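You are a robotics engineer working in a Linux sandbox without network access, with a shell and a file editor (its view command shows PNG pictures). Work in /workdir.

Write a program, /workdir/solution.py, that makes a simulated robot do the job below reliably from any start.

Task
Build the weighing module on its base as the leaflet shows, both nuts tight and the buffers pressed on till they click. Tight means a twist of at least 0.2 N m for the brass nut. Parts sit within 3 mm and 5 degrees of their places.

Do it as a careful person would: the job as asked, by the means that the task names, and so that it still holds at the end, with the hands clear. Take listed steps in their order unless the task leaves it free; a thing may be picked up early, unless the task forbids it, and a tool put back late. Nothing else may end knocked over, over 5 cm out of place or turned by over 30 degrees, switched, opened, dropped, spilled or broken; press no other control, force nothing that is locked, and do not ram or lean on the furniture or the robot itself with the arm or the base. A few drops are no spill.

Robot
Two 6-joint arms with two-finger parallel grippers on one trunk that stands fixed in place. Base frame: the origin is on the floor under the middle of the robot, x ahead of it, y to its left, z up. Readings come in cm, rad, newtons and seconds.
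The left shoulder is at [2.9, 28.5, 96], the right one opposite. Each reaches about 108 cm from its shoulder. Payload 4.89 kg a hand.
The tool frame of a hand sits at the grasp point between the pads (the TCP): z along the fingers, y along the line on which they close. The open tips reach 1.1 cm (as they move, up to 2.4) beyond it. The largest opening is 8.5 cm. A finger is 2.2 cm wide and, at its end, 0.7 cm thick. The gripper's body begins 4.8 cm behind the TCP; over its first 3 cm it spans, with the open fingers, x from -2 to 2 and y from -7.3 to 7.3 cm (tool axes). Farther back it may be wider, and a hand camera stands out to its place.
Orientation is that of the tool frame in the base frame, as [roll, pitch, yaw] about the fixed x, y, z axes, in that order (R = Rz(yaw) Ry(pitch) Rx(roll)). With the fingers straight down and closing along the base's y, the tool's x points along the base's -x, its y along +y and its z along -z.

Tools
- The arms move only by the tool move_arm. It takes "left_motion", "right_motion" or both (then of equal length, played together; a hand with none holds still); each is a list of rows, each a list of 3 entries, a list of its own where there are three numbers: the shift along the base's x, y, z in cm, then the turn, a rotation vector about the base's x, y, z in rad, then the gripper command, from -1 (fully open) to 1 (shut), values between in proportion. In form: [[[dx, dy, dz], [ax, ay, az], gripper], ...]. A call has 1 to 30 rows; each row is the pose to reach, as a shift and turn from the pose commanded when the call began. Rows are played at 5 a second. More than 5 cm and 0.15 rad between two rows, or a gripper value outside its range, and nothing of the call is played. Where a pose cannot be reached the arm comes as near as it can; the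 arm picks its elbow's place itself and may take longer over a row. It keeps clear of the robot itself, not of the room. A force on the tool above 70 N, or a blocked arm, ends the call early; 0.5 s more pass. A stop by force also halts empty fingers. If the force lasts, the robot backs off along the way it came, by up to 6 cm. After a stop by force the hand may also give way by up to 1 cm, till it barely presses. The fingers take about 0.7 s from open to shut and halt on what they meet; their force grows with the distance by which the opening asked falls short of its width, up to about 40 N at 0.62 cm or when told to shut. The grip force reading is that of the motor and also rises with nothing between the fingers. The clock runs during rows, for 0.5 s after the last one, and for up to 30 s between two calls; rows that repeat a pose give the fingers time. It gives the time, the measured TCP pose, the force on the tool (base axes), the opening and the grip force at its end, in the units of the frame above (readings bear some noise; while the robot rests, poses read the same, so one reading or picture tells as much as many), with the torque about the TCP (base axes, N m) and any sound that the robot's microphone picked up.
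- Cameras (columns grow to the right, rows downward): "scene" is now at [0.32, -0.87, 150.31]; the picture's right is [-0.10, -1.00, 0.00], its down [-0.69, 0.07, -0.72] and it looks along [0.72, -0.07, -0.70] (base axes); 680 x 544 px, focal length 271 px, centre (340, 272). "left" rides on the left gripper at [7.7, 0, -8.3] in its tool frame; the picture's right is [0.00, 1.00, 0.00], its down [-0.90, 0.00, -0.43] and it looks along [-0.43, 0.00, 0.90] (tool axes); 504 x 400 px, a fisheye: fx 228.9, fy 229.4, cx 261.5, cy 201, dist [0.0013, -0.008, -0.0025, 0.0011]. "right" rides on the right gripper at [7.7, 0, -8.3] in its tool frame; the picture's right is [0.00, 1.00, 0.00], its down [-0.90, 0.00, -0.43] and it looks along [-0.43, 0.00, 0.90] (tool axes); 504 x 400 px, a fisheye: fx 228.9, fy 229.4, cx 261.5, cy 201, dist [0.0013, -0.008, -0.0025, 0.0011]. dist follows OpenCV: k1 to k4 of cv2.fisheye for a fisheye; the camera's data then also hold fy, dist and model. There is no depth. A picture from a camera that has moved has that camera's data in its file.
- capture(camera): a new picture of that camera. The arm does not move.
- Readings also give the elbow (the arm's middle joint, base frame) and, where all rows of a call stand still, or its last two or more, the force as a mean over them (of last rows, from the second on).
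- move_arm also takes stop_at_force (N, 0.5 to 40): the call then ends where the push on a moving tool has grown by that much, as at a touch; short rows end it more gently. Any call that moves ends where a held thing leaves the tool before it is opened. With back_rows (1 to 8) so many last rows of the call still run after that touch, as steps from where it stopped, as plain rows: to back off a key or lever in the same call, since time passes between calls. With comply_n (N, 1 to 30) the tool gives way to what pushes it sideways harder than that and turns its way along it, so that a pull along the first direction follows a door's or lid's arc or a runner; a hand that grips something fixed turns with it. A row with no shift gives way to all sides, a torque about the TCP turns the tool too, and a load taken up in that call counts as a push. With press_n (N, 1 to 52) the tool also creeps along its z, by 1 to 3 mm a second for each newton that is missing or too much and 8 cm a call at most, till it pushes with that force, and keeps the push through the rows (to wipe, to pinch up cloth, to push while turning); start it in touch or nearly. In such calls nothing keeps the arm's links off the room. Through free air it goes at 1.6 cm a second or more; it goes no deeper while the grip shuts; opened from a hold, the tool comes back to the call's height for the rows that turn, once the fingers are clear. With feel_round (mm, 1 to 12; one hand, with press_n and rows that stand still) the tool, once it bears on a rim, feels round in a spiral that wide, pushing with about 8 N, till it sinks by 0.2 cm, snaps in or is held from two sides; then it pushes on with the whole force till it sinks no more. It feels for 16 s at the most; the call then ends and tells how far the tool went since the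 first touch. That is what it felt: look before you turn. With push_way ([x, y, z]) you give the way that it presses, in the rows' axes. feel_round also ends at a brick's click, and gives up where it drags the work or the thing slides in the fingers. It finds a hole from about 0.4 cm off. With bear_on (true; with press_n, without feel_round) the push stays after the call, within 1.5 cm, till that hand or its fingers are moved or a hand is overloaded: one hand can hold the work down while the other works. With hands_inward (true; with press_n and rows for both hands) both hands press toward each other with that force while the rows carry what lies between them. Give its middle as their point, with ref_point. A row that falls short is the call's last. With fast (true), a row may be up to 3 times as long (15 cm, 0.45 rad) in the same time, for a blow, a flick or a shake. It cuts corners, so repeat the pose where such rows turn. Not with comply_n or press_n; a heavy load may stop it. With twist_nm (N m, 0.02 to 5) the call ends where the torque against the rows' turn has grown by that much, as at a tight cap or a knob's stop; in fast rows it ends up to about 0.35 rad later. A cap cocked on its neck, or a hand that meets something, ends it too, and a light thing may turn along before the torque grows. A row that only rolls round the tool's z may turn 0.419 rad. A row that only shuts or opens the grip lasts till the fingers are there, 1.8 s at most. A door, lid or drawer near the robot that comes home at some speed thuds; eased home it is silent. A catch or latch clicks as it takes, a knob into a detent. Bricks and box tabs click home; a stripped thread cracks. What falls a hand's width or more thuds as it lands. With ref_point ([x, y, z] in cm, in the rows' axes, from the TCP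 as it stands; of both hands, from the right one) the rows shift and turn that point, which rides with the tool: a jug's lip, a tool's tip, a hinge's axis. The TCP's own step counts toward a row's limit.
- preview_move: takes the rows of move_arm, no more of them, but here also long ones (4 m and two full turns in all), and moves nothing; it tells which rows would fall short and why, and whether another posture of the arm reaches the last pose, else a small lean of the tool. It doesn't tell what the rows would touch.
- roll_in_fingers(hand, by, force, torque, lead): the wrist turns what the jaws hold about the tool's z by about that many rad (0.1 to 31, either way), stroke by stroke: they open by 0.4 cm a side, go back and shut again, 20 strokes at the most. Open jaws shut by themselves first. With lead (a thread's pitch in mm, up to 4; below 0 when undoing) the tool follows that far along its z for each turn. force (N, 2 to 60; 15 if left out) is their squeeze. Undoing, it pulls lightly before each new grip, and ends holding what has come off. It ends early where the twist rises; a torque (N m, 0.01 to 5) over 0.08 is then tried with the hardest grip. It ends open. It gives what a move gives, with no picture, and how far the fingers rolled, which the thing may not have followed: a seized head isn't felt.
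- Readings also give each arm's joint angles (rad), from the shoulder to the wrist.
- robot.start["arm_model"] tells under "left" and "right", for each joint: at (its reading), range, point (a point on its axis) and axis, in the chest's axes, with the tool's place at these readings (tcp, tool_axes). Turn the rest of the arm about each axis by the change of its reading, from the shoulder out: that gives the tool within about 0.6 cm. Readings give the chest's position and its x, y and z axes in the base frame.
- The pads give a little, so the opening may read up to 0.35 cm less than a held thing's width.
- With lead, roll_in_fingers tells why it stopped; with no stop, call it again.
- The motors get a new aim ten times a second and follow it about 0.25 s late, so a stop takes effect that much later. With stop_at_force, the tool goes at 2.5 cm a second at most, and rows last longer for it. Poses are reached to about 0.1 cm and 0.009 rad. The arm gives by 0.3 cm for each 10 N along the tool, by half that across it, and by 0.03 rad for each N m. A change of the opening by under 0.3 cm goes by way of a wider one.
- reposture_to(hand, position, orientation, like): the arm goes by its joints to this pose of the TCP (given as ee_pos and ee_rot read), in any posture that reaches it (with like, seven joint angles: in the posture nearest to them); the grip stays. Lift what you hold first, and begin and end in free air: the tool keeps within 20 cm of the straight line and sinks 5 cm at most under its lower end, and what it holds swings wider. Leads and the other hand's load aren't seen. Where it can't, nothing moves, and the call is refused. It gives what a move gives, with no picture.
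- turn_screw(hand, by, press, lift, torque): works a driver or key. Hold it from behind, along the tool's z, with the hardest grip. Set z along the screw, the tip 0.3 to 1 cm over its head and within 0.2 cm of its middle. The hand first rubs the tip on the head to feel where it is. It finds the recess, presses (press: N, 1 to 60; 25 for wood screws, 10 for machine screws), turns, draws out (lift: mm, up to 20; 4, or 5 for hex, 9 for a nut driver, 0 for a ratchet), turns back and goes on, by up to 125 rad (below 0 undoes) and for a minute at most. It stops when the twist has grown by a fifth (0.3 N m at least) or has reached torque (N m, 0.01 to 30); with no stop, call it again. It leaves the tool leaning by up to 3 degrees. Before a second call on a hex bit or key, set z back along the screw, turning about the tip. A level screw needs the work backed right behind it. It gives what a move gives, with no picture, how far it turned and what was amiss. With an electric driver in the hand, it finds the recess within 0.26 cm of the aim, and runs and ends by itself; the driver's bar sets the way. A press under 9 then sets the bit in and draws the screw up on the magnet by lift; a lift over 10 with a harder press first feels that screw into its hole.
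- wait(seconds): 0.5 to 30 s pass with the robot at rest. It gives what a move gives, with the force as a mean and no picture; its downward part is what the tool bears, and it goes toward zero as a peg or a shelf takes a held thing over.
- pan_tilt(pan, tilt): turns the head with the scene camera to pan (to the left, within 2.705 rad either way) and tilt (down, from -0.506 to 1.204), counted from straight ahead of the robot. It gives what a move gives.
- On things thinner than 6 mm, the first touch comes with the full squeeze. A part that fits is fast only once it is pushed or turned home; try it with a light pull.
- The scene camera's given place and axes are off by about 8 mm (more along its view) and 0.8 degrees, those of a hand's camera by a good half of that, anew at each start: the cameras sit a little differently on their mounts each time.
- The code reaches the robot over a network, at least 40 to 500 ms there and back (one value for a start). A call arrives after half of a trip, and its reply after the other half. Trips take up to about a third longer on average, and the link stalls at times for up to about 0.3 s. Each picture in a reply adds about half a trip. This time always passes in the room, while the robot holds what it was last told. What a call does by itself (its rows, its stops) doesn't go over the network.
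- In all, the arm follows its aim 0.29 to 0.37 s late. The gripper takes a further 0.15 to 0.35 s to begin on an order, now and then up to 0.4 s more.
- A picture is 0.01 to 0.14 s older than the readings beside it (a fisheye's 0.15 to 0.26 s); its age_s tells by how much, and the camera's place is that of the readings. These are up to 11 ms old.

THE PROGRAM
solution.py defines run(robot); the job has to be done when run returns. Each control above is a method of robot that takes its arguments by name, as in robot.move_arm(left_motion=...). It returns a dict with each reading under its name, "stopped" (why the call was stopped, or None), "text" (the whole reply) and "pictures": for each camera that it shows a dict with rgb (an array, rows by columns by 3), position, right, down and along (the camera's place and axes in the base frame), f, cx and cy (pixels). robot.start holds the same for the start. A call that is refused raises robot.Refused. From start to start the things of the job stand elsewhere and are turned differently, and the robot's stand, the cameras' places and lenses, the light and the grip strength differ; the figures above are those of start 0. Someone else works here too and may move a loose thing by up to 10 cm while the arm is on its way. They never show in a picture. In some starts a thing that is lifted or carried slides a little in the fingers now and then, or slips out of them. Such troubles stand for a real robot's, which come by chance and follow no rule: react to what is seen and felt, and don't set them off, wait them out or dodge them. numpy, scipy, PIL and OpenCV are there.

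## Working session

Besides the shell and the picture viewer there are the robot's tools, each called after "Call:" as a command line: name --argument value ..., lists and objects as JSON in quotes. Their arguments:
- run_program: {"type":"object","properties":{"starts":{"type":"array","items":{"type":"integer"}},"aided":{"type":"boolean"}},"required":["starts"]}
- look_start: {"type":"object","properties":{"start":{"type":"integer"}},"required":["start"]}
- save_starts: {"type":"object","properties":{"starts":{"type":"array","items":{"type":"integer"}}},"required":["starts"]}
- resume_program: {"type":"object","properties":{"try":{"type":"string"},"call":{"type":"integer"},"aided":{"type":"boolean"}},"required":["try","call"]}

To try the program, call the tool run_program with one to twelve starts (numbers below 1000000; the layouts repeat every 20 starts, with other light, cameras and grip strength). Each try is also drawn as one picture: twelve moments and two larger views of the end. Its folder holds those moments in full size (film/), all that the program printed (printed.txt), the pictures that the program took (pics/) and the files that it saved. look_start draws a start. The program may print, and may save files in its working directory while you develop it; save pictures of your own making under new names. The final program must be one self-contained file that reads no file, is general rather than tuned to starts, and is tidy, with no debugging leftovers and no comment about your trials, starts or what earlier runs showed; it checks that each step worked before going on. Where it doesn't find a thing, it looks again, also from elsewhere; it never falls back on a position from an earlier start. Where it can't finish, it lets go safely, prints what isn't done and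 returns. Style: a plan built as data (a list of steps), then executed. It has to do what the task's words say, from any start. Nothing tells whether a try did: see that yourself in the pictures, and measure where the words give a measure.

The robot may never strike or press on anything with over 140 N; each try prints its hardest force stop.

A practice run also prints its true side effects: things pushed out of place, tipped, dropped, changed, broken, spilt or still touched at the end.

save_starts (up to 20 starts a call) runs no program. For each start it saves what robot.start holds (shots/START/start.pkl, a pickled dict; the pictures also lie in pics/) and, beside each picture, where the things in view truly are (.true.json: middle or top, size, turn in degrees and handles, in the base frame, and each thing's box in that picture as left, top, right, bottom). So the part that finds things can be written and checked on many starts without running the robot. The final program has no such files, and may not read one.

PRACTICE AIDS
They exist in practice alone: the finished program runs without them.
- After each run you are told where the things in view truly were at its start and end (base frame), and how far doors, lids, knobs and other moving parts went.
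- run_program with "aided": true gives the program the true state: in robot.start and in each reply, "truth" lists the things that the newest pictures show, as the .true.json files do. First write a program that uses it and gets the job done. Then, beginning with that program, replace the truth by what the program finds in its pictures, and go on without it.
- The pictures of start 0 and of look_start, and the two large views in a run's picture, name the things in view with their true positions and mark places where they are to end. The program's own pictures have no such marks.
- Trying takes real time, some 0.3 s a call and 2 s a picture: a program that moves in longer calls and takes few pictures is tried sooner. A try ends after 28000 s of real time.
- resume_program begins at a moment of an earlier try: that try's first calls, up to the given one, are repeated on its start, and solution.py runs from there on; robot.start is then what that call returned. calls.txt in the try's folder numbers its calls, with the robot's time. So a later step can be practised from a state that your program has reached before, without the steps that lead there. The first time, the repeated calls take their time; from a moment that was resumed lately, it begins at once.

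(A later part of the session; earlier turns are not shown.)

```bash
cd /workdir/dev; cat p3_vision.py
```

```text
# ----------------------------------------------------------------------------
# Pictures
# ----------------------------------------------------------------------------


def ramp(value, low, high):
    return np.clip((value - low) / (high - low), 0, 1)


def sample(image, pixels, mode=cv2.INTER_LINEAR):
    pixels = pixels.astype(np.float32)
    if pixels.ndim == 2:
        return sample(image, pixels[:, None], mode)[:, 0]
    return cv2.remap(image, pixels[..., 0], pixels[..., 1], mode, borderMode=cv2.BORDER_REPLICATE)


def picture_pose(picture):
    axes = np.stack([picture["right"], picture["down"], picture["along"]], 1)
    return frame(picture["position"], Rotation.from_matrix(axes).as_rotvec())


class Camera:
    """A hand's camera: its given mount, the correction of that mount, and the bench's hue in it."""

    def __init__(self, picture, tool):
        self.mount, self.count = np.eye(4), 0
        self.correction = np.eye(4)
        self.hue = None
        self.note_mount(picture, tool)

    def note_mount(self, picture, tool):
        """Average the given mount over the pictures, as each reading bears some noise."""
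        self.count += 1
        self.mount = blend(self.mount, inverse(tool) @ picture_pose(picture), 1 / self.count)


class View:
    """A fisheye picture, its colours divided by that of the bench."""

    LAST_CLEAR_ROW = 288

    def __init__(self, picture, camera, opening, bench_points):
        self.lens, self.camera, self.fingers = picture, camera, finger_shape(opening)
        self.given = picture_pose(picture)
        self.tool = self.given @ inverse(camera.mount)
        rgb = cv2.GaussianBlur(np.asarray(picture["rgb"], np.float32), (0, 0), 0.6)
        self.image = rgb / self._bench_colour(rgb, bench_points)
        logs = np.log(cv2.GaussianBlur(self.image, (0, 0), 0.6) + 0.05)
        self.redness, self.blueness = logs[..., 0] - logs[..., 1], logs[..., 2] - logs[..., 1]
        self.lightness = logs.mean(2)
        self.maps = {}

    def _bench_colour(self, rgb, bench_points):
        colours = sample(rgb, self.pixels(bench_points[self.shows(bench_points)].reshape(-1, 3))) + 1
        hues = np.log(colours[:, [0, 2]] / colours[:, 1:2])
        hue = np.median(hues, 0) if self.camera.hue is None else self.camera.hue
        alike = np.ones(len(hues), bool)
        for width in (0.09, 0.06, 0.04):
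            near = np.linalg.norm(hues - hue, axis=1) < width
            if near.sum() >= 10:
                alike, hue = near, np.median(hues[near], 0)
        self.camera.hue = hue
        return (np.median(colours[alike, 1]) * np.exp([hue[0], 0, hue[1]])).astype(np.float32)

    @property
    def pose(self):
        return self.given @ self.camera.correction

    def project(self, points):
        """Pixels of points that are given in the camera's frame."""
        x, y, z = points[..., 0], points[..., 1], points[..., 2]
        off_axis = np.hypot(x, y) + 1e-9
        angle = np.arctan2(off_axis, z)
        k, a2 = self.lens["dist"], angle * angle
        scale = angle * (1 + a2 * (k[0] + a2 * (k[1] + a2 * (k[2] + a2 * k[3])))) / off_axis
        return np.stack([self.lens["cx"] + self.lens["f"] * scale * x, self.lens["cy"] + self.lens["fy"] * scale * y], -1)

    def pixels(self, points):
        return self.project(apply(inverse(self.pose), points))

    def shows(self, points, others=(), grown=-0.02):
        """Which points are in the picture and behind neither the fingers nor the other parts."""
        u, v = self.pixels(points).T
        clear = (v > 5) & (v < self.LAST_CLEAR_ROW) & (np.hypot(u - self.lens["cx"], v - self.lens["cy"]) < 232)
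        for shape, pose, grow in [(self.fingers, self.tool, 0.12)] + [(p.kind.shape, p.pose, grown) for p in others]:
            into = inverse(pose)
            clear &= ~shape.hides(apply(into, self.pose[:3, 3]), apply(into, points), grow)
        return clear

    def tint(self, colour):
        """For each pixel, from 0 to 1, how much it is of that colour."""
        if colour not in self.maps:
            red, blue, light = self.redness, self.blueness, self.lightness
            pale = (1 - ramp(np.abs(red - blue), 0.3, 0.55)) * (1 - ramp(red - 0.1, 0.25, 0.5))
            self.maps[colour] = {
                "bench": lambda: (1 - ramp(np.hypot(red, blue), 0.05, 0.1)) * ramp(light, -0.9, -0.65),
                "blue": lambda: ramp(blue - red, 0.3, 0.7),
                "red": lambda: ramp(red + 0.5 * blue, 0.3, 0.7) * ramp(red - blue, 0.2, 0.4),
                "brass": lambda: ramp(0.3 * red - blue, 0.15, 0.6) * (1 - ramp(red + 0.7 * blue, 0.2, 0.5)),
                "black": lambda: ramp(-light, 0.6, 1.1) * pale,
                "steel": lambda: ramp(red + 0.3 * blue, 0.03, 0.1) * ramp(red - blue, -0.11, -0.05) * pale * ramp(light, -1.15, -0.85),
                "slate": lambda: ramp(blue, 0.04, 0.13) * ramp(-light, 0.1, 0.35) * pale,
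            }[colour]().astype(np.float32)
        return self.maps[colour]


# ----------------------------------------------------------------------------
# Fitting a part's edges to pictures
# ----------------------------------------------------------------------------


@dataclass
class Edges:
    """Edge points of a part as one picture would show them."""
    points: np.ndarray
    pixels: np.ndarray
    normals: np.ndarray     # across the edge in the picture; outward on the outline
    outer: np.ndarray
    share: float            # of the part's edge points, those that nothing else hides


def expected_edges(view, shape, pose, others):
    to_camera = inverse(view.pose) @ pose
    eye = inverse(to_camera)[:3, 3]
    points, tangents = shape.edges(eye)
    front = ~shape.hides(eye, points)
    points, tangents = points[front], tangents[front]
    shown = view.shows(apply(pose, points), others)
    points, tangents = points[shown], tangents[shown]
    side = np.cross(points - eye, tangents)
    side *= 0.04 / (np.linalg.norm(side, axis=1, keepdims=True) + 1e-9)
    this, that = (shape.hides(eye, eye + 3 * (points + way - eye), 0) for way in (side, -side))
    side[this] *= -1
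    pixels = view.project(apply(to_camera, points))
    along = view.project(apply(to_camera, points + 0.05 * tangents)) - pixels
    normals = along[:, ::-1] * (-1, 1) / (np.linalg.norm(along, axis=1, keepdims=True) + 1e-9)
    normals[((view.project(apply(to_camera, points + side)) - pixels) * normals).sum(1) < 0] *= -1
    return Edges(points, pixels, normals, this != that, shown.mean() if len(shown) else 0.0)


def find_steps(image, edges, reach, falling):
    """Across each edge point: where the picture changes most within `reach` pixels, and how strongly."""
    steps = np.arange(-reach - 1, reach + 1.01, 0.5)
    line = edges.pixels[:, None] + steps[None, :, None] * edges.normals[:, None]
    beside = (edges.normals[:, ::-1] * (-1, 1))[:, None]
    profile = sum(sample(image, line + k * beside, cv2.INTER_CUBIC) for k in (-0.8, 0, 0.8)) / 3
    change = profile[:, :-2] - profile[:, 2:]
    if not falling:
        change = np.linalg.norm(change, axis=2) / np.sqrt(profile[:, 1:-1].mean(2) + 0.1)
    before, here, after = change[:, :-2], change[:, 1:-1], change[:, 2:]
    steps = steps[2:-2]
    peaks = np.where((here >= before) & (here >= after), here, 0) * np.exp(-0.5 * (steps / reach) ** 2)
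    rows, best = np.arange(len(peaks)), peaks.argmax(1)
    before, here, after = before[rows, best], here[rows, best], after[rows, best]
    offset = steps[best] + 0.25 * (before - after) / np.minimum(before - 2 * here + after, -1e-6)
    return offset, np.where(peaks[rows, best] > 0, here, 0)


def crowded(edges):
    """Inner edge points that run too close beside another edge to be told from it."""
    apart = edges.pixels[None] - edges.pixels[:, None]
    across = np.abs((apart * edges.normals[:, None]).sum(2))
    close = (across > 0.7) & (across < 2.6) & (np.linalg.norm(apart, axis=2) < 4)
    return (close & (np.abs(edges.normals @ edges.normals.T) > 0.95)).any(1) & ~edges.outer


def match_edges(view, kind, pose, others, reach, by_colour):
    """The part's edge points, where the picture has them, their normals and their weights."""
    look = kind.look(pose)
    edges = expected_edges(view, look.outline if by_colour or kind is BASE else look.edges, pose, others)
    if len(edges.points) < 4:
        return np.zeros((0, 3)), np.zeros((0, 2)), np.zeros((0, 2)), np.zeros(0)
    offset, strength = find_steps(view.tint(kind.colour) if by_colour else view.image, edges, reach, by_colour)
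    weight = ramp(strength, 0.05, 0.2) if by_colour else ramp(strength, 0.025, 0.1)
    use = edges.outer if by_colour or kind in (BASE, BUFFER) else ~crowded(edges)
    found = edges.pixels + offset[:, None] * edges.normals
    return edges.points[use], found[use], edges.normals[use], weight[use]


COARSE = ((9, True), (6, True), (3.5, True), (2, False), (1.5, False))
FINE = ((3, False), (2, False), (1.5, False), (1.5, False))


def fit(views, kind, arrange, spread, stages, others=()):
    """Parameters x, within about `spread` of zero, for which the kind's edges match the views.

    arrange(x) gives the part's pose; it may also adjust the cameras.
    """
    x, prior = np.zeros(len(spread)), np.diag(1 / np.square(spread))
    for reach, by_colour in stages:
        pose = arrange(x)
        matches = [match_edges(view, kind, pose, others, reach, by_colour) for view in views]
        weight = np.concatenate([match[3] for match in matches])

        def misfit(x):
            pose = arrange(x)
            return np.concatenate([((view.project(apply(inverse(view.pose) @ pose, points)) - found) * normals).sum(1)
                                   for view, (points, found, normals, _) in zip(views, matches)])

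        error = misfit(x)
        slope = np.stack([(misfit(x + 1e-5 * unit) - error) / 1e-5 for unit in np.eye(len(x))], 1)
        step = np.zeros(len(x))
        for width in (1.0, 0.5, 0.3, 0.3):
            trust = (weight / (1 + ((error + slope @ step) / (width * reach)) ** 2))[:, None] * slope
            step = -np.linalg.solve(trust.T @ slope + prior, trust.T @ error + prior @ x)
        x = x + step
    return arrange(x)


def agreement(view, kind, pose, others=()):
    """From 0 to 1, how well the picture bears out the part at that pose; and the share of it in sight."""
    edges = expected_edges(view, kind.look(pose).outline, pose, others)
    if edges.outer.sum() < 8:
        return 0.0, 0.0
    pixels, normals = edges.pixels[edges.outer], edges.normals[edges.outer]
    tint = view.tint(kind.colour)
    colour = np.clip(sample(tint, pixels - 2.2 * normals) - 0.7 * sample(tint, pixels + 2.2 * normals), 0, 1).mean()
    points, found, _, weight = match_edges(view, kind, pose, others, 2.5, False)
    off = np.linalg.norm(found - view.pixels(apply(pose, points)), axis=1)
    edge = (weight * np.exp(-0.5 * (off / 0.9) ** 2)).sum() / max(len(off), 1)
    return math.sqrt(colour * edge), edges.share


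def bench_around(view, kind, pose, others):
    """The share of the bench's colour just outside the part's outline."""
    edges = expected_edges(view, kind.shape, pose, others)
    scale = view.lens["f"] / norm(pose[:3, 3] - view.pose[:3, 3])
    around = (edges.pixels + (2 + 0.5 * scale) * edges.normals)[edges.outer]
    return float(sample(view.tint("bench"), around).mean()) if len(around) else 0.0


def fit_standing(views, kind, pose, others=(), stages=COARSE, slide=1.0):
    """The pose of a part that may have slid and turned on what it stands on."""
    pivot = frame(apply(pose, kind.middle))
    upright_round = kind.period == 0 and abs(pose[2, 2]) > 0.99
    spread = (slide, slide, 1e-6 if upright_round else 0.2 * slide)
    return fit(views, kind, lambda x: about(pivot, flat(x[0], x[1], 0, x[2]), pose), spread, stages, others)


def fit_free(views, kind, pose, others):
    """The pose of a part that may also sit high or askew."""
    pivot, tilt = frame(apply(pose, kind.middle)), 0.03 if kind.radius > 3 else 0.003
    spread = (0.4, 0.4, 0.4, tilt, tilt, 0.1 if kind.period else 1e-6)
    poses = [fit(views, kind, lambda x: about(pivot, frame(x[:3], x[3:]), pose), spread, stages, others) for stages in (FINE, COARSE)]
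    return max(poses, key=lambda pose: sum(agreement(view, kind, pose, others)[0] for view in views))


def fit_held(view, held, width):
    """Where the picture has the part in the fingers, which may have slid or swung between the pads."""
    kind, start = held.kind, view.tool @ held.pose
    pads = view.tool @ frame((0, 0, tip_reach(width) - 0.8))

    def best(starts, spread, stages):
        poses = [fit([view], kind, lambda x: about(pads, frame(x[:3], x[3:]), pose), spread, each) for pose in starts for each in stages]
        return max(((agreement(view, kind, pose)[0], pose) for pose in poses), key=lambda pair: pair[0])

    firm_score, firm = best([start], (0.3, 0.03, 0.03, 0.003, 0.005, 0.01), (FINE, COARSE))
    slides = [frame((x, 0, z), (0, swing, 0)) for x, z, swing in ((0, 0.6, 0), (0.6, 0.3, 0), (-0.6, 0.3, 0), (0, 0.2, 0.2), (0, 0.2, -0.2))]
    loose_spread = (0.5, 0.03, 0.5, 0.003, 0.2, 0.01)
    score, loose = max(best([firm], loose_spread, [FINE]), best([about(pads, slide, start) for slide in slides], loose_spread, [COARSE + FINE[2:]]),
                       key=lambda pair: pair[0])
    ends = np.array([kind.low, kind.high]) if kind.period else np.array([(0, 0, 0), (0, 0, kind.high[2])])
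    slid = np.linalg.norm(apply(loose, ends) - apply(firm, ends), axis=1).max() > 0.25 and score > firm_score + 0.02
    return (loose, score) if slid else (firm, firm_score)


# ----------------------------------------------------------------------------
# Finding parts on the bench
# ----------------------------------------------------------------------------

GRID = 0.2


def grid_points(x0, x1, y0, y1, z, step):
    x, y = np.meshgrid(np.arange(x0, x1 + 1e-6, step), np.arange(y0, y1 + 1e-6, step), indexing="ij")
    return np.stack([x, y, np.full_like(x, z)], -1)


def footprint_kernel(outline, yaw):
    """Positive over what the outline covers from above, negative on a ring round that."""
    half = GRID * math.ceil((norm(outline.bounds()[1][:2]) + 1.0) / GRID)
    points = grid_points(-half, half, -half, half, -1, GRID)
    inside = outline.hides(np.array([0, 0, 1e4]), apply(flat(0, 0, 0, -yaw), points.reshape(-1, 3)), 0).reshape(points.shape[:2])
    around = (cv2.distanceTransform(np.uint8(~inside), cv2.DIST_L2, 3) * GRID < 1.0) & ~inside
    return (inside / inside.sum() - 0.8 * around / around.sum()).astype(np.float32)


def candidates(view, kind, level, region, others):
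    """Poses at which the picture, laid onto the bench, has a patch of the kind's colour and form."""
    outline = kind.looks[0].outline
    points = grid_points(*region, level + np.mean(outline.bounds(), 0)[2], GRID)
    shown = view.shows(points.reshape(-1, 3), others).reshape(points.shape[:2])
    tint = sample(view.tint(kind.colour), view.pixels(points)) * shown.astype(np.float32)
    if tint.max() < 0.5:
        return []
    yaws = np.arange(0, math.pi, math.pi / 18) if kind.period else [0.0]
    scores = np.stack([cv2.filter2D(tint, -1, footprint_kernel(outline, yaw), borderType=cv2.BORDER_CONSTANT) for yaw in yaws])
    best, found = scores.max(0), []
    while best.max() > 0.35 and len(found) < 8:
        i, j = np.unravel_index(best.argmax(), best.shape)
        found.append(flat(*points[i, j, :2], level, yaws[scores[:, i, j].argmax()]))
        best[np.linalg.norm(points[..., :2] - points[i, j, :2], axis=2) < max(kind.radius, 1.6)] = 0
    return found


def marks_match(view, pose, others):
    """How much of the load cell's holes and pins the picture has where this pose puts them."""
    points, found, _, weight = match_edges(view, CELL, pose, others, 2, False)
    marks = np.linalg.norm(points[:, None] - CELL.look(pose).outline.points, axis=2).min(1, initial=9) > 0.35
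    marks &= np.abs(points[:, 0]) > 2
    off = np.linalg.norm(found - view.pixels(apply(pose, points)), axis=1)
    return (weight * np.exp(-0.5 * off ** 2))[marks].sum() / max(marks.sum(), 1)


def hole_darkness(view, pose, others):
    """How much darker than the face round them the picture is where this pose puts the load cell's holes."""
    up, darkness = CELL.look(pose).up[2], []
    for x in (-5.2, -3.0) if up else ():
        inside, around = (apply(pose, (x, 0, 1.1 + 1.1 * up) + radius * ring(12)) for radius in (0.17, 0.75))
        if view.shows(around, others).all():
            darkness.append(np.median(sample(view.lightness, view.pixels(around))) - sample(view.lightness, view.pixels(inside)).mean())
    return float(np.clip(np.mean(darkness), 0, 1)) if darkness else 0.25


def rate(view, kind, pose, others):
    """How sure a sighting is, and the share of the part that is in sight. Only its marks tell the load cell's ends apart."""
    score, share = agreement(view, kind, pose, others)
    if kind is CELL:
        score = 0.75 * score + 0.45 * marks_match(view, pose, others) + 0.25 * (hole_darkness(view, pose, others) - 0.25)
    return score, share


def detect(view, kind, level, region, others=()):
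    """The parts of a kind that the picture shows standing on the bench, in a region (x0, x1, y0, y1)."""
    parts = []
    for pose in candidates(view, kind, level, region, others):
        for turn in (0, kind.period / 2) if kind in (CELL, PAN) else (0,):
            fitted = fit_standing([view], kind, pose @ flat(0, 0, 0, turn), others)
            score, share = rate(view, kind, fitted, others)
            if score > (0.45 if kind.period else 0.55) and share > 0.6 and bench_around(view, kind, fitted, others) > 0.5:
                parts.append(Part(kind, fitted, score))
    kept = []
    for part in sorted(parts, key=lambda part: -part.score):
        if all(distance(part.centre, other.centre) > 1.1 * kind.high[1] + 0.5 + 2 * (kind is CELL) for other in kept):
            kept.append(part)
    return kept
```

```bash
cd /workdir/dev; cat p4_arm.py p5_bench.py
```

```text
# ----------------------------------------------------------------------------
# An arm
# ----------------------------------------------------------------------------


class Arm:
    ROW_SHIFT, ROW_TURN = 4.0, 0.14
    WRIST_LIMIT = 2.92

    def __init__(self, robot, name):
        self.robot, self.name, self.reply = robot, name, robot.start
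        self.aim, self.grip = self.pose, -1.0
        self.held, self.width = None, 0.0    # the part in the fingers, posed in the tool frame, and its width there
        self.sounds = ""
        self.camera = Camera(robot.start["pictures"][name], self.pose)
        model = robot.start["arm_model"][name]
        points, axes = np.array(model["point"]), np.array(model["axis"])

        def link(a, b):
            return norm(np.cross(points[b] - points[a], axes[1]))

        self.shoulder = points[0] + robot.start["chest position"]
        self.span = link(1, 3) + link(3, 4)
        self.wrist_link = link(4, 6) if link(5, 6) < 1 else abs((points[6] - points[5]) @ axes[5])
        self.hand_length = norm(np.cross(np.array(model["tcp"]) - points[5], axes[5]))
        self.side_step = float((points[5] - points[0]) @ axes[1])

    def read(self, name):
        return self.reply[f"{self.name}_{name}"]

    @property
    def pose(self):
        return frame(self.read("ee_pos"), Rotation.from_euler("xyz", self.read("ee_rot")).as_rotvec())

    @property
    def opening(self):
        return self.read("grip_width")

    @property
    def gripping(self):
        return self.held is not None and self.opening > max(self.width - 0.6, 0.08)

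    def posture(self, pose):
        """For a tool pose: the forearm's end, the arm's heading and the wrist's roll."""
        fx, fy, fz = fingers = pose[:3, 2]
        wrist = pose[:3, 3] - self.hand_length * fingers - self.shoulder
        heading = math.atan2(wrist[1], wrist[0]) - math.asin(self.side_step / max(math.hypot(*wrist[:2]), 20))
        c, s = math.cos(heading), math.sin(heading)
        outward = np.array([-fz * c, -fz * s, fx * c + fy * s]) / math.hypot(fz, fx * c + fy * s)
        forearm = wrist - self.side_step * np.array([-s, c, 0]) - self.wrist_link * outward
        return forearm, heading, math.atan2(pose[:3, 1] @ -outward, pose[:3, 0] @ -outward)

    def wrist_joints(self, pose):
        """The middles of the wrist's housings."""
        forearm, heading, _ = self.posture(pose)
        end = self.shoulder + forearm
        return np.array([end, end + self.side_step * np.array([-math.sin(heading), math.cos(heading), 0]),
                         pose[:3, 3] - self.hand_length * pose[:3, 2]])

    def slack(self, pose):
        """How much farther the arm could stretch."""
        return self.span - norm(self.posture(pose)[0])

    def roll(self, pose):
        return self.posture(pose)[2]

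    def reaches(self, pose, slack=0.5):
        forearm, _, roll = self.posture(pose)
        return self.span - norm(forearm) > slack and abs(roll) < self.WRIST_LIMIT

    def within_reach(self, pose, slack=1.0):
        """The pose, drawn in toward the shoulder as far as the arm needs."""
        inward = self.shoulder[:2] - pose[:2, 3]
        while self.slack(pose) < slack:
            pose = shifted(pose, *(0.3 * inward / norm(inward)))
        return pose

    def unwound(self, pose):
        """A tool pose as position, lean and the yaw that the wrist gets to without passing its stop."""
        axis = np.cross((0, 0, -1), pose[:3, 2])
        lean = axis / (norm(axis) + 1e-12) * math.acos(np.clip(-pose[2, 2], -1, 1))
        yaw = yaw_of(frame(turn=-lean) @ pose @ inverse(FINGERS_DOWN))
        _, heading, roll = self.posture(pose)
        return np.r_[pose[:3, 3], lean, heading + roll + wrap(yaw - heading - roll)]

    def path(self, *poses, step=ROW_SHIFT):
        """The poses of the rows that lead from the first tool pose through the others."""
        rows = []
        for a, b in zip(map(self.unwound, poses), map(self.unwound, poses[1:])):
            turn = math.hypot(norm(b[3:6] - a[3:6]), b[6] - a[6]) * 1.05
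            count = math.ceil(max(norm(b[:3] - a[:3]) / step, turn / self.ROW_TURN, 1e-3))
            rows += [frame(p[:3], p[3:6]) @ flat(0, 0, 0, p[6]) @ FINGERS_DOWN for p in np.linspace(a, b, count + 1)[1:]]
        return rows

    def play(self, poses, **options):
        """Go through the poses in as few calls as may be. Tells whether no call was stopped."""
        while poses:
            count = next((k for k, pose in enumerate(poses[:30]) if norm(turn_between(self.aim, pose)) > 2.8), 30)
            batch, poses = poses[:count], poses[count:]
            rows = [[(pose[:3, 3] - self.aim[:3, 3]).tolist(), turn_between(self.aim, pose).tolist(), self.grip] for pose in batch]
            self.reply = self.robot.move_arm(**{f"{self.name}_motion": rows}, **options)
            self.aim = batch[-1]
            self.sounds += f" {self.reply.get('heard', '')}"
            if self.reply["stopped"]:
                self.aim = self.pose
                return False
            if norm(self.pose[:3, 3] - self.aim[:3, 3]) > 0.4 or norm(turn_between(self.aim, self.pose)) > 0.03:
                self.aim = self.pose
        return True

    def move(self, *goals, step=ROW_SHIFT, **options):
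        """A move through free air; where it ends also corrects what the arm is thought to aim at."""
        poses = self.path(self.aim, *goals, step=step)
        arrived = self.play(poses + poses[-1:] * 2, **options)
        self.aim = blend(self.aim, self.pose, 0.5)
        return arrived

    def press(self, force, poses=None, **options):
        """Push along the fingers with that force, standing still or while going through the poses."""
        unstopped = self.play(poses or [self.aim] * 2, press_n=force, **options)
        self.aim = self.pose
        return unstopped

    def use(self, control, **arguments):
        """Call one of the robot's other controls for this hand."""
        self.reply = getattr(self.robot, control)(hand=self.name, **arguments)
        self.aim = self.pose
        return self.reply

    def work_fingers(self, opening):
        """Open the fingers that wide; 0 shuts them."""
        grip = float(np.clip(1 - 2 * opening / FULL_OPENING, -1, 1))
        if grip != self.grip:
            self.grip = grip
            self.play([self.aim] * 2)


# ----------------------------------------------------------------------------
# What stands on the bench, and where the gripper has room
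# ----------------------------------------------------------------------------

WORK_AREA = (58.0, 112.0, -72.0, 34.0)     # the stretch in front of the robot that is searched
USUAL_BENCH_HEIGHT = 74.0                  # a first guess; the base's edges give the true one
HAND = (Shape().box(-2, 2, -7.3, 7.3, -7.8, -4.8).box(-3.8, 3.8, -6.5, 6.5, -12, -7.8).box(-4, 4, -4, 4, -18, -12)
        .box(-5.5, 5.5, -5.5, 5.5, -30, -18).box(3, 9.7, -2.2, 2.2, -12, -7))
HAND_BODY = HAND.surface(1.3)
WRIST_SIZE = 6.5


@functools.lru_cache(None)
def finger_points(opening):
    return finger_shape(opening).surface(0.6)


def region_about(point, half):
    return point[0] - half, point[0] + half, point[1] - half, point[1] + half


class Bench:
    MAP_STEP = 0.5
    MAP_AREA = (45.0, 130.0, -95.0, 50.0)

    def __init__(self):
        self.z = USUAL_BENCH_HEIGHT
        self.loose, self.built = [], {}
        self.astray = []    # parts that were let go or lost from view, each where it last was
        self.plain = self.to_edge = self.to_tall = self.to_clutter = None

    @property
    def module(self):
        return list(self.built.values())

    @property
    def fallen(self):
        return [part for part in self.loose if part.fallen]

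    def move_module(self, pose):
        """The base is at this pose now, and all that is built on it has gone along."""
        base, pose = self.built["base"], flat(*pose[:3, 3], yaw_of(pose))
        for part in self.module[1:]:
            part.pose = pose @ inverse(base.pose) @ part.pose
        base.pose = pose

    def lose(self, part):
        self.loose.remove(part)
        self.astray.append(part)

    def count(self, kind):
        return sum(part.kind is kind for part in self.module + self.loose)

    def points(self):
        return grid_points(*WORK_AREA, self.z, 1.0).reshape(-1, 3)

    def map_out(self, views):
        """Find the bench's edge, and whatever stands on it that is none of the parts."""
        points = grid_points(*self.MAP_AREA, self.z, self.MAP_STEP)
        bare, other = np.zeros(points.shape[:2], bool), np.zeros(points.shape[:2], bool)
        for view in views:
            shown = view.shows(points.reshape(-1, 3), self.module + self.loose).reshape(bare.shape)
            shown &= np.linalg.norm(points - view.pose[:3, 3], axis=2) < 62
            tint = sample(view.tint("bench"), view.pixels(points))
            bare |= shown & (tint > 0.5)
            other |= shown & (tint < 0.5)
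        _, labels = cv2.connectedComponents(cv2.morphologyEx(np.uint8(bare), cv2.MORPH_OPEN, np.ones((3, 3))))
        top = labels == 1 + np.bincount(labels.ravel())[1:].argmax()
        hull = cv2.fillConvexPoly(np.zeros(bare.shape, np.uint8), cv2.convexHull(cv2.findNonZero(np.uint8(top))), 1)
        self.to_edge = cv2.distanceTransform(hull, cv2.DIST_L2, 5) * self.MAP_STEP
        by_parts = ~self.is_apart(points.reshape(-1, 3), 2.5).reshape(bare.shape)
        self.plain = cv2.erode(cv2.morphologyEx(np.uint8(top | by_parts) & hull, cv2.MORPH_CLOSE, np.ones((5, 5))), np.ones((3, 3)))
        strange = np.uint8(other & ~bare & (self.to_edge > 1.5))
        clutter = cv2.morphologyEx(strange, cv2.MORPH_OPEN, np.ones((2, 2)))
        clutter.flat[~self.is_apart(points.reshape(-1, 3), 1.5)] = 0
        self.to_clutter = cv2.distanceTransform(1 - clutter, cv2.DIST_L2, 5) * self.MAP_STEP
        tall = cv2.morphologyEx(strange, cv2.MORPH_OPEN, np.ones((5, 5)))
        _, labels, stats, _ = cv2.connectedComponentsWithStats(tall)
        tall = (labels > 0) & (stats[labels, cv2.CC_STAT_AREA] * self.MAP_STEP ** 2 > 220)
        self.to_tall = cv2.distanceTransform(np.uint8(~tall), cv2.DIST_L2, 5) * self.MAP_STEP

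    def avoid(self, spot):
        """Put nothing down near this spot."""
        points = grid_points(*self.MAP_AREA, self.z, self.MAP_STEP)
        self.to_clutter = np.minimum(self.to_clutter, np.linalg.norm(points[..., :2] - spot[:2], axis=2) - 3)

    def look_up(self, chart, points):
        cells = np.rint((np.atleast_2d(points)[:, :2] - self.MAP_AREA[::2]) / self.MAP_STEP).astype(int)
        cells = np.clip(cells, 0, np.array(chart.shape) - 1)
        return chart[cells[:, 0], cells[:, 1]]

    def is_apart(self, points, margin, but=()):
        """Which of the points keep `margin` from the module and the loose parts."""
        apart = np.ones(len(points), bool)
        for part in self.module + self.loose:
            if part not in but:
                apart &= ~part.is_near(points, margin)
        return apart

    def is_free(self, points, margin, but=()):
        """Whether the points keep `margin` from all that stands on the bench."""
        if self.to_tall is not None:
            leaning_back = 0.2 * (points[:, 2] - self.z)
            if (self.look_up(self.to_tall, points - leaning_back[:, None] * (1, 0, 0)) < margin + 0.5).any():
                return False
        return self.is_apart(points, margin, but).all()

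    def room(self, arm, tool, opening, but=(), margins=(1.0, 0.5, 0.2)):
        """The first of the margins that the fingers keep from everything; 0 if they keep none, or hand or wrist would touch."""
        fingers, body, wrist = apply(tool, finger_points(round(opening, 1))), apply(tool, HAND_BODY), arm.wrist_joints(tool)
        if fingers[:, 2].min() < self.z + 0.02 or body[:, 2].min() < self.z + 0.8 or wrist[:, 2].min() < self.z + WRIST_SIZE + 4:
            return 0.0
        if not self.is_free(body, 0.6) or not self.is_free(wrist, WRIST_SIZE):
            return 0.0
        return next((margin for margin in margins if self.is_free(fingers, margin, but)), 0.0)

    def add_sightings(self, view, region):
        """Bring the list of standing parts up to date with a picture of that region."""
        def overlaps(part, others):
            return any(other.covers(part.centre) or part.covers(other.centre) for other in others)

        fixed, seen = self.module + self.fallen, []
        for kind in LOOSE_KINDS:
            if sum(part.kind is kind for part in self.module) < NEEDED[kind]:
                for part in detect(view, kind, self.z, region, fixed):
                    surer = [other for other in self.loose if other.kind is not kind and other.score > part.score]
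                    if not overlaps(part, fixed + seen + surer):
                        seen.append(part)
        self.loose = [part for part in self.loose if not overlaps(part, seen) and not self.is_gone(view, part)] + seen

    def is_gone(self, view, part):
        """Whether the picture shows bare bench where the part was."""
        points = part.centre + np.array([[0, 0, 0], [0.5, 0, 0], [-0.5, 0, 0], [0, 0.5, 0], [0, -0.5, 0]])
        return not part.fallen and view.shows(points).all() and sample(view.tint("bench"), view.pixels(points)).mean() > 0.6
```

```bash
cd /workdir/dev; cat p5_locate.py p6_plan.py
```

```text
# ----------------------------------------------------------------------------
# Finding a part that lies anyhow, from several pictures
# ----------------------------------------------------------------------------

VOXEL = 0.35


def colour_hull(bench, views, colour, points):
    """For each point, from 0 to 1, how far all pictures allow that something unknown of that colour is there."""
    def tint_at(view, points):
        tint = view.tint(colour)
        u, v = np.rint(view.pixels(points)).astype(int).T
        return tint[np.clip(v, 0, tint.shape[0] - 1), np.clip(u, 0, tint.shape[1] - 1)]

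    others = bench.module + bench.loose
    hull, witnesses = np.float32(sum(tint_at(view, points) for view in views) > 0.8), np.zeros(len(points))
    for view in views:
        left, eye = np.flatnonzero(hull), view.pose[:3, 3]
        shown, tint = view.shows(points[left], others), tint_at(view, points[left])
        unexplained = view.shows(eye + 3 * (points[left] - eye), [other for other in others if other.kind.colour == colour], 0.15)
        behind = eye + (points[left] - eye) * ((bench.z - eye[2]) / np.minimum(points[left, 2:] - eye[2], -1))
        hull[left] *= np.where(shown, ramp(tint, 0.1, 0.6), 1)
        witnesses[left] += shown * unexplained * bench.look_up(bench.plain, behind) * tint
    return hull * ramp(witnesses, 0.3, 1.6)


def patches_of(hull):
    """The cells of each of the hull's separate patches, the largest first."""
    labels, count = ndimage.label(ndimage.binary_dilation(hull > 0.4, iterations=2))
    patches = (np.argwhere((labels == k + 1) & (hull > 0.4)) for k in range(count))
    return sorted((cells for cells in patches if len(cells) >= 20), key=len, reverse=True)


def poses_in_hull(hull, corner, cells, look, count=1500):
    """Poses that put the look's outline inside the hull, the best first; found by climbing from random starts in these cells."""
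    dice, centre = np.random.default_rng(0), np.mean(look.outline.bounds(), 0)
    spokes = look.outline.points[::max(1, len(look.outline.points) // 70)] - centre
    spokes *= 1 - 0.25 / np.linalg.norm(spokes, axis=1, keepdims=True)
    field = np.pad(ndimage.gaussian_filter(hull, 0.6) + 0.5 * ndimage.gaussian_filter(hull, 3), 1)

    def fill(turns, places):
        matrices = turns.as_matrix()
        taken = np.rint((spokes @ matrices.transpose(0, 2, 1) + places[:, None] - corner) / VOXEL).astype(int) + 1
        turned_away = np.maximum(0.65 * norm(look.up) - matrices[:, 2] @ look.up, 0)
        return field[tuple(np.clip(taken, 0, np.array(field.shape) - 1).transpose(2, 0, 1))].mean(1) - 2 * turned_away

    turns, places = Rotation.from_quat(dice.normal(size=(count, 4))), corner + VOXEL * dice.choice(cells, count)
    scores = fill(turns, places)
    for size in np.geomspace(0.6, 0.04, 60):
        new_turns = Rotation.from_rotvec(size * dice.normal(size=(count, 3))) * turns
        new_places = places + 0.25 * size * np.abs(spokes).max() * dice.normal(size=(count, 3))
        new_scores = fill(new_turns, new_places)
        better = (new_scores > scores)[:, None]
        turns = Rotation.from_quat(np.where(better, new_turns.as_quat(), turns.as_quat()))
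        places, scores = np.where(better, new_places, places), np.maximum(new_scores, scores)
    return [frame(places[k], turns[k].as_rotvec()) @ frame(-centre) for k in np.argsort(-scores)[:count // 2] if scores[k] > 0.25]


def plainest(kind, pose):
    """Of the poses that the part's form cannot tell apart, the one that is turned the least."""
    if kind is SPACER and pose[2, 2] < 0:
        return about(pose @ frame(kind.middle), frame(turn=(math.pi, 0, 0)), pose)
    if kind.period == 0:
        return flat(*pose[:3, 3], math.atan2(pose[1, 2], pose[0, 2])) @ frame(turn=(0, tilt_of(pose), 0))
    return pose


def unlike(kind, poses, count):
    """The first so many of the poses that differ from each other, and only a few at any one place."""
    def apart(a, b):
        turned = abs(a[:3, 0] @ b[:3, 0]) if kind.period == math.pi else a[:3, 0] @ b[:3, 0] if kind.period else 1
        return norm(apply(a, kind.middle) - apply(b, kind.middle)), min(turned, a[:3, 2] @ b[:3, 2])

    kept = []
    for pose in (plainest(kind, pose) for pose in poses):
        gaps = [apart(pose, other) for other in kept]
        if not any(shift < 1.2 and cosine > 0.9 for shift, cosine in gaps) and sum(shift < 2.5 for shift, _ in gaps) < count / 2:
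            kept.append(pose)
        if len(kept) == count:
            break
    return kept


def locate(bench, views, kind, region):
    """A part of the kind, other than the known ones, that the pictures show in the region; None if there is none."""
    level, others = bench.z, bench.module + bench.loose
    corner = np.array([region[0], region[2], level + 0.1])
    size = np.ceil(np.array([region[1] - region[0], region[3] - region[2], 10 + kind.radius]) / VOXEL).astype(int)
    hull = colour_hull(bench, views, kind.colour, corner + VOXEL * np.indices(size).reshape(3, -1).T).reshape(size)

    def judged(pose, fallen):
        scores, shares = np.transpose([rate(view, kind, pose, others) for view in views])
        points = apply(pose, kind.surface)
        sunk = points[:, 2].min() < level - 0.4 or any(other.is_near(points, -0.4).any() for other in others if other.kind is BASE)
        afloat = sum(points[:, 2].min() > level + gap and not any(other.is_near(points, gap).any() for other in others) for gap in (0.3, 1.5))
        return Part(kind, plainest(kind, pose), scores @ shares / max(shares.sum(), 1.3) - 0.3 * sunk - 0.17 * afloat, fallen)

    def settled(pose):
        pivot = frame(apply(pose, kind.middle))
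        return judged(fit(views, kind, lambda x: about(pivot, frame(x[:3], x[3:]), pose), (1, 1, 1, 0.4, 0.4, 0.4), COARSE + FINE[2:], others), True)

    def best(parts, count):
        return sorted(parts, key=lambda part: -part.score)[:count]

    found = best((settled(pose) for cells in patches_of(hull)[:4] for look in kind.looks
                  for pose in unlike(kind, poses_in_hull(hull, corner, cells, look), 20 // len(kind.looks))), 3)
    if not found:
        return None
    flipped = [about(part.pose @ frame((0, 0, kind.waist)), frame(turn=math.pi * axis), part.pose) for part in found for axis in np.eye(3)]
    part, = best(found + [settled(pose) for pose in flipped], 1)
    standing = judged(fit_standing(views, kind, flat(*part.centre[:2], level, yaw_of(part.pose)), others), False)
    upright = tilt_of(part.pose) < 0.13 and abs(part.pose[2, 3] - level) < 0.35
    return standing if upright or standing.score > part.score - 0.03 else part


# ----------------------------------------------------------------------------
# The plan, in the leaflet's order
# ----------------------------------------------------------------------------


@dataclass(frozen=True)
class Step:
    name: str
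    kind: Kind
    onto: str       # the part whose pins take this one
    place: tuple    # in that part's frame
    pins: float     # how far the pins stand above the place
    fixing: str     # "slip", "screw", "click" or "lay"


PLAN = [
    Step("lower spacer", SPACER, "base", (-6.1, 0, 1.4), 4.1, "slip"),
    Step("load cell", CELL, "base", (-2.0, 0, 2.4), 3.1, "slip"),
    Step("lower nut", NUT, "base", (-7.2, 0, 4.6), 0.9, "screw"),
    Step("upper spacer", SPACER, "load cell", (4.1, 0, 2.2), 2.9, "slip"),
    Step("carrier", CARRIER, "load cell", (5.2, 0, 3.2), 1.9, "slip"),
    Step("upper nut", NUT, "load cell", (5.2, 0, 4.2), 0.9, "screw"),
    *[Step(f"buffer {k + 1}", BUFFER, "carrier", (x, y, 1.0), 0.9, "click") for k, (x, y) in enumerate(CORNERS)],
    Step("pan", PAN, "carrier", (0, 0, 3.1), 1.0, "lay"),
]
LAST_STEP = {step.kind: step for step in PLAN}
NEEDED = collections.Counter(step.kind for step in PLAN)


class Trouble(Exception):
    """A try went wrong; the step may be tried again."""


class DeadEnd(Trouble):
    """Trying again would do harm."""


# ----------------------------------------------------------------------------
# Choosing grasps, places and ways
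# ----------------------------------------------------------------------------

LEANS = [0] + [side * lean for lean in (0.05, 0.1, 0.2, 0.3, 0.42, 0.55, 0.7) for side in (1, -1)]
APPROACH = 5.0    # how far back along the fingers the hand waits and looks before a grasp
HOVER = 0.8       # how far above its pins a part waits while the hand looks at it
STEEP_LEANS = (0, 0.3, -0.3, 0.55, -0.55, 0.7, -0.7, -0.87, -1.02)
SWINGS = np.array([frame(turn=(roll, -lean, 0)) @ FINGERS_DOWN for lean in np.linspace(-1.05, 0.7, 36) for roll in np.linspace(-0.85, 0.85, 35)
                   if math.hypot(lean / (0.72 if lean > 0 else 1.06), roll / 0.86) < 1])    # in which the hand can set a part down


@dataclass(eq=False)
class Grasp:
    part: Part
    held: np.ndarray    # the part's pose in the tool frame
    width: float
    opening: float
    cost: float
    for_fitting: bool = False

    @property
    def tool(self):
        return self.part.pose @ inverse(self.held)


def backed_off(tool, length):
    return tool @ frame((0, 0, -length))


def ways_to_hold(part):
    """Every grip of a standing part, with the camera on either side and the fingers at every lean."""
    for grip in part.kind.grips:
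        for yaw in (grip.yaw, grip.yaw + math.pi):
            for lean in LEANS:
                sine = math.sin(lean)
                tips = flat(grip.x, grip.y, grip.z, yaw) @ tool_pose((1.1 * sine, 0, 1.1 * abs(sine)), 0, lean)
                held = inverse(backed_off(tips, tip_reach(grip.width)))
                yield Grasp(part, held, grip.width, grip.width, grip.cost + 4 * abs(lean), grip.for_fitting)


def release_for(held, width):
    """Over the origin: the tool pose in which a part, so held, is let go as nearly standing as may be."""
    kind = held.kind
    ups = SWINGS[:, 2, :3] @ held.pose[:3, :3]
    pose = SWINGS[np.argmin(np.arccos(np.clip(ups[:, 2], -1, 1)) + 0.3 * np.abs(ups) @ (kind.high - kind.middle))] @ held.pose
    pose = np.eye(4) if tilt_of(pose) < 0.06 else flat(0, 0, 0, -yaw_of(pose)) @ pose
    tool = pose @ inverse(held.pose)
    lowest = min(apply(pose, kind.surface)[:, 2].min(), apply(tool, HAND_BODY)[:, 2].min() - 0.85,
                 *(apply(tool, finger_points(round(width + play, 1)))[:, 2].min() - 0.05 for play in (0, 0.8)))
    return shifted(tool, *-apply(pose, kind.middle)[:2], -lowest)


def ways_to_free(part):
    """Pinches of a part that lies anyhow. Those cost the least that are deep and let the hand stand the part up."""
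    kind = part.kind
    pinches = [((grip.x, grip.y, kind.waist), (-math.sin(grip.yaw), math.cos(grip.yaw), 0), grip.width, grip.cost) for grip in kind.grips]
    pinches += [((x, y, thickness / 2), (0, 0, 1), thickness, 0.5) for x, y, thickness in kind.flat_grips]
    for (point, axis, width, cost), side, lean in itertools.product(pinches, (1, -1), STEEP_LEANS):
        x, y, z = side * part.pose[:3, :3] @ axis
        if abs(z) > 0.65:
            continue
        pads = flat(*apply(part.pose, point), math.atan2(-x, y)) @ frame(turn=(math.asin(z), 0, 0)) @ tool_pose((0, 0, 0), 0, lean)
        for aside, depth in itertools.product((0, 0.5, -0.5, 0.9, -0.9), (0.8, 0.5, 0.25, 0)):
            held = Part(kind, inverse(pads @ frame((aside, 0, depth - tip_reach(width)))) @ part.pose)
            let_go = release_for(held, width) @ held.pose
            fall = apply(let_go, kind.surface)[:, 2].min() + (apply(let_go, kind.middle) - kind.middle)[2]
            awkward = cost + 1.5 * abs(z) + 0.8 * abs(lean) + abs(aside) + 1.2 * (0.8 - depth)
            yield Grasp(part, held.pose, width, width, 2 + awkward + 4 * tilt_of(let_go) + 1.2 * fall)


def shuts_freely(bench, arm, grasp):
    """Whether the fingers meet nothing but the faces that they are to grip."""
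    kind = grasp.part.kind
    for opening, back in itertools.product((grasp.width + 0.4, grasp.opening), (0, 1.5, 3)):
        held = shifted(grasp.held, dz=back)
        if (finger_shape(opening).contains(apply(held, kind.surface), 0.1).any()
                or kind.shape.contains(apply(inverse(held), finger_points(round(opening, 1))), 0.1).any()):
            return False
    return bench.room(arm, grasp.tool, grasp.width, [grasp.part], margins=(0.08,)) > 0


def has_room(bench, arm, grasp):
    """Whether the open fingers can come down round the part; sets the opening and adds to the cost."""
    for play, cost in ((1.8, 0.0), (1.1, 0.4)):
        room = 1.0
        for back in (0, 2.5, APPROACH):
            room = room and min(room, bench.room(arm, backed_off(grasp.tool, back), grasp.width + play, [grasp.part]))
        if room:
            grasp.opening, grasp.cost = grasp.width + play, grasp.cost + cost + 1 - room
            if not grasp.part.fallen or shuts_freely(bench, arm, grasp):
                return True
    return False


def best_grasp(bench, arm, part, suits=lambda grasp: True):
    """The cheapest grasp that the arm reaches, that has room and that suits; None if there is none."""
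    grasps = [grasp for grasp in (ways_to_free if part.fallen else ways_to_hold)(part)
              if arm.reaches(grasp.tool) and arm.reaches(shifted(backed_off(grasp.tool, APPROACH), dz=1))]
    for grasp in grasps:
        grasp.cost += 0.15 * abs(arm.roll(grasp.tool))
    best = None
    for grasp in sorted(grasps, key=lambda grasp: grasp.cost):
        if best and grasp.cost > best.cost:
            break
        if has_room(bench, arm, grasp) and (not best or grasp.cost < best.cost) and suits(grasp):
            best = grasp
    return best


def drags(bench, arm, part, margin):
    """Ways to draw a part into the open under the tips of the shut fingers: each one's worth, first tool pose and shift."""
    others, body = [other for other in bench.module + bench.loose if other is not part], apply(part.pose, part.kind.surface)
    cloud, fingers = np.vstack([apply(other.pose, other.kind.surface) for other in others]), finger_shape(0)
    walls, top = cloud[cloud[:, 2] > body[:, 2].min() + 0.5, :2], np.r_[part.centre[:2], body[:, 2].max()]

    def worth(shift):
        spot = top + shift
        cramped = 0.15 * max(3 - arm.slack(tool_pose(spot)), 0) + 0.3 * max(10 - bench.look_up(bench.to_tall, spot)[0], 0)
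        return min(np.linalg.norm(walls - spot[:2], axis=1).min(), part.kind.radius + 3.8) - cramped - 0.08 * norm(shift)

    def slides(shift):
        return bench.look_up(bench.to_edge, top + shift)[0] > 6 and not any(
            other.kind.shape.contains(apply(inverse(other.pose), body + shift + (0, 0, 0.3)), -0.15).any() for other in others)

    def passes(tool):
        points = apply(inverse(tool), cloud)
        return (not fingers.contains(points, margin).any() and not HAND.contains(points, 2 * margin).any()
                and arm.reaches(tool) and bench.is_free(apply(tool, HAND_BODY), 0.6, others + [part]))

    ways = ring(12) @ others[0].pose[:3, :3].T
    lanes = [list(itertools.takewhile(slides, np.arange(0.7, 8, 0.7)[:, None] * way)) for way in ways]
    lanes = [lane for lane in lanes if lane and max(map(worth, lane)) > worth(0) + 0.3]
    for (x, y, _), lean, aside in itertools.product(ways, STEEP_LEANS, [np.zeros(3), *(0.7 * part.kind.high[1] * ways[::2])]):
        first = tool_pose(top + aside, math.atan2(y, x), lean) @ frame((-1.1 * np.sign(lean), 0, -tip_reach(0)))
        if not all(passes(backed_off(first, back)) for back in np.arange(-0.3, APPROACH)) or not bench.room(arm, backed_off(first, APPROACH), 0):
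            continue
        for lane in lanes:
            shift = max(itertools.takewhile(lambda shift: passes(shifted(first, *shift)), lane), key=worth, default=0)
            if worth(shift) > worth(0) + 0.3:
                awkward = aside @ shift / norm(shift) + 0.6 * norm(aside) + 0.4 * abs(lean) + 0.05 * abs(arm.roll(first))
                yield worth(shift) - awkward, first, shift


def place_of(bench, step):
    return bench.built[step.onto].pose @ frame(step.place)


def foreseen(bench, step):
    """The bench as it will be when the step's turn has come."""
    later, turn = copy.copy(bench), PLAN.index(step)
    later.built = dict(bench.built)
    later.loose = [part for part in bench.loose if PLAN.index(LAST_STEP[part.kind]) >= turn]
    for earlier in PLAN[:turn]:
        later.built.setdefault(earlier.name, Part(earlier.kind, place_of(later, earlier)))
    return later


def seat_for(bench, arm, step, held, width):
    """The pose in which a part, so held, is best set on its place; None if the hand cannot do that."""
    lean = math.acos(np.clip(-held[2, 2], -1, 1))
    if lean > {"slip": 0.35, "lay": 0.45, "click": 0.25, "screw": 0.07}[step.fixing]:
        return None
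    seats = [place_of(bench, step) @ flat(0, 0, 0, yaw) for yaw in np.arange(0, 2 * math.pi - 0.01, step.kind.period or math.pi / 10)]
    roll = 2.2 if step.fixing == "screw" else 0.0
    for seat in sorted(seats, key=lambda seat: abs(arm.roll(seat @ inverse(held)) - roll)):
        tool = seat @ inverse(held)
        if (arm.reaches(tool) and arm.reaches(shifted(tool, dz=step.pins + HOVER), 0.3)
                and bench.room(arm, tool, width + 1.0, margins=(0.03,))):
            return seat
    return None


def direct_grasp(bench, arm, part, step):
    """A grasp with which the part can go straight to its place."""
    return best_grasp(bench, arm, part, lambda grasp: grasp.for_fitting and seat_for(bench, arm, step, grasp.held, grasp.width) is not None)


def free_spot(bench, arm, fitter, step):
    """A pose on the bench at which `arm` can stand the part that it holds, so that `fitter` can take it on."""
    kind, later, release = arm.held.kind, foreseen(bench, step), release_for(arm.held, arm.width)
    here, goal = apply(arm.aim @ arm.held.pose, kind.middle), place_of(later, step)[:3, 3]
    spots = grid_points(*WORK_AREA, bench.z, 2.5).reshape(-1, 3)
    spots = [spot for spot in spots[bench.look_up(bench.to_edge, spots) > kind.high[1] + 4]
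             if fitter.slack(tool_pose(spot + (0, 0, APPROACH + 3))) > 1.5]
    spots.sort(key=lambda spot: distance(spot, here) + 0.5 * distance(spot, goal) - 2 * min(bench.look_up(bench.to_edge, spot)[0], 12))
    yaws = sorted(np.arange(0, 2 * math.pi - 0.01, math.pi / 8), key=lambda yaw: abs(arm.roll(flat(*goal, yaw) @ release)))
    extent = np.vstack([kind.surface, apply(release @ arm.held.pose, kind.surface)])

    def has_space(place, margin):
        points, tool = apply(place, extent), place @ release
        return (arm.reaches(tool) and arm.reaches(shifted(backed_off(tool, APPROACH), dz=1))
                and bench.look_up(bench.to_edge, points).min() > 2.5 and bench.look_up(bench.to_clutter, points).min() > 3.5
                and bench.is_free(points, margin)
                and all(bench.room(arm, backed_off(tool, back), arm.width + 0.8, margins=(0.8,)) for back in (0, 2.5, APPROACH)))

    for margin in (2.5, 1.2) if tilt_of(release @ arm.held.pose) < 0.06 else (5.0, 2.5):
        places = (flat(*spot, yaw) for spot in spots if bench.is_free(spot[None], min(kind.high[1], 1.5) + margin) for yaw in yaws)
        for place in itertools.islice((place for place in places if has_space(place, margin)), 60):
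            if direct_grasp(later, fitter, Part(kind, place), step):
                return place
    raise Trouble(f"no free spot for the {kind.name}")


def is_clear(bench, arm, tool, margin):
    """Whether the hand, and what it holds, can be at that pose."""
    if not arm.reaches(tool, 0.1) or not bench.room(arm, tool, arm.opening, margins=(margin,)):
        return False
    if arm.held is None:
        return True
    points = apply(tool @ arm.held.pose, arm.held.kind.surface)
    return points[:, 2].min() > bench.z + margin and bench.is_free(points, margin)


def way_to(bench, arm, goal):
    """Poses that lead the hand up, across and down to the goal. A part is carried low, just above the loose ones."""
    start = arm.aim
    line = [start] + arm.path(start, goal, step=1.5)
    floors = np.full(len(line), max(start[2, 3], goal[2, 3]))
    if arm.held:
        tallest = max([part.kind.high[2] for part in bench.loose], default=0) + 0.6
        floors = np.array([pose[2, 3] + bench.z + tallest - apply(pose @ arm.held.pose, arm.held.kind.surface)[:, 2].min() for pose in line])
        floors[[0, -1]] = np.maximum(floors[[0, -1]], (start[2, 3], goal[2, 3]))

    def at(pose, height):
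        return arm.within_reach(shifted(pose, dz=height - pose[2, 3]), 0.2)

    def least_height(pose, floor, margin):
        for height in floor + np.r_[0:8, 8:20:2]:
            raised = at(pose, height)
            near_end = min(norm(raised[:3, 3] - end[:3, 3]) for end in (start, goal)) < 2 * margin + 1
            if is_clear(bench, arm, raised, 0.3 if near_end else margin):
                return height
        return math.inf

    slopes = np.array([[0.65 * max(distance(a[:2, 3], b[:2, 3]) - 3.2, 0) for a in line] for b in line])
    for margin in (1.5, 0.6):
        heights = (np.array([least_height(pose, floor, margin) for pose, floor in zip(line, floors)]) - slopes).max(1)
        if np.isfinite(heights).all():
            way = [at(pose, height) for pose, height in zip(line, heights)]
            return way[:-1:2] + [way[-1], goal]
    return None


def viewpoint(arm, target, away, yaw=0.0, lean=0.0):
    """A tool pose from which the hand's camera sees the target, clear of the fingers."""
    pose = tool_pose((0, 0, 0), yaw, lean)
    eye, sight = (pose @ arm.camera.mount)[:3, 3], pose[:3, :3] @ (-0.25, 0, 0.968)
    return arm.within_reach(shifted(pose, *(np.array(target) - away * sight - eye)))


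def viewpoint_over(bench, arm, tool):
    """Back along the fingers from a tool pose, as far as the hand needs with its present opening."""
    poses = [arm.within_reach(backed_off(tool, APPROACH + more), 0.2) for more in (0, 2, 4, 7)]
    return next((pose for pose in poses if is_clear(bench, arm, pose, 0.6)), poses[-1])
```

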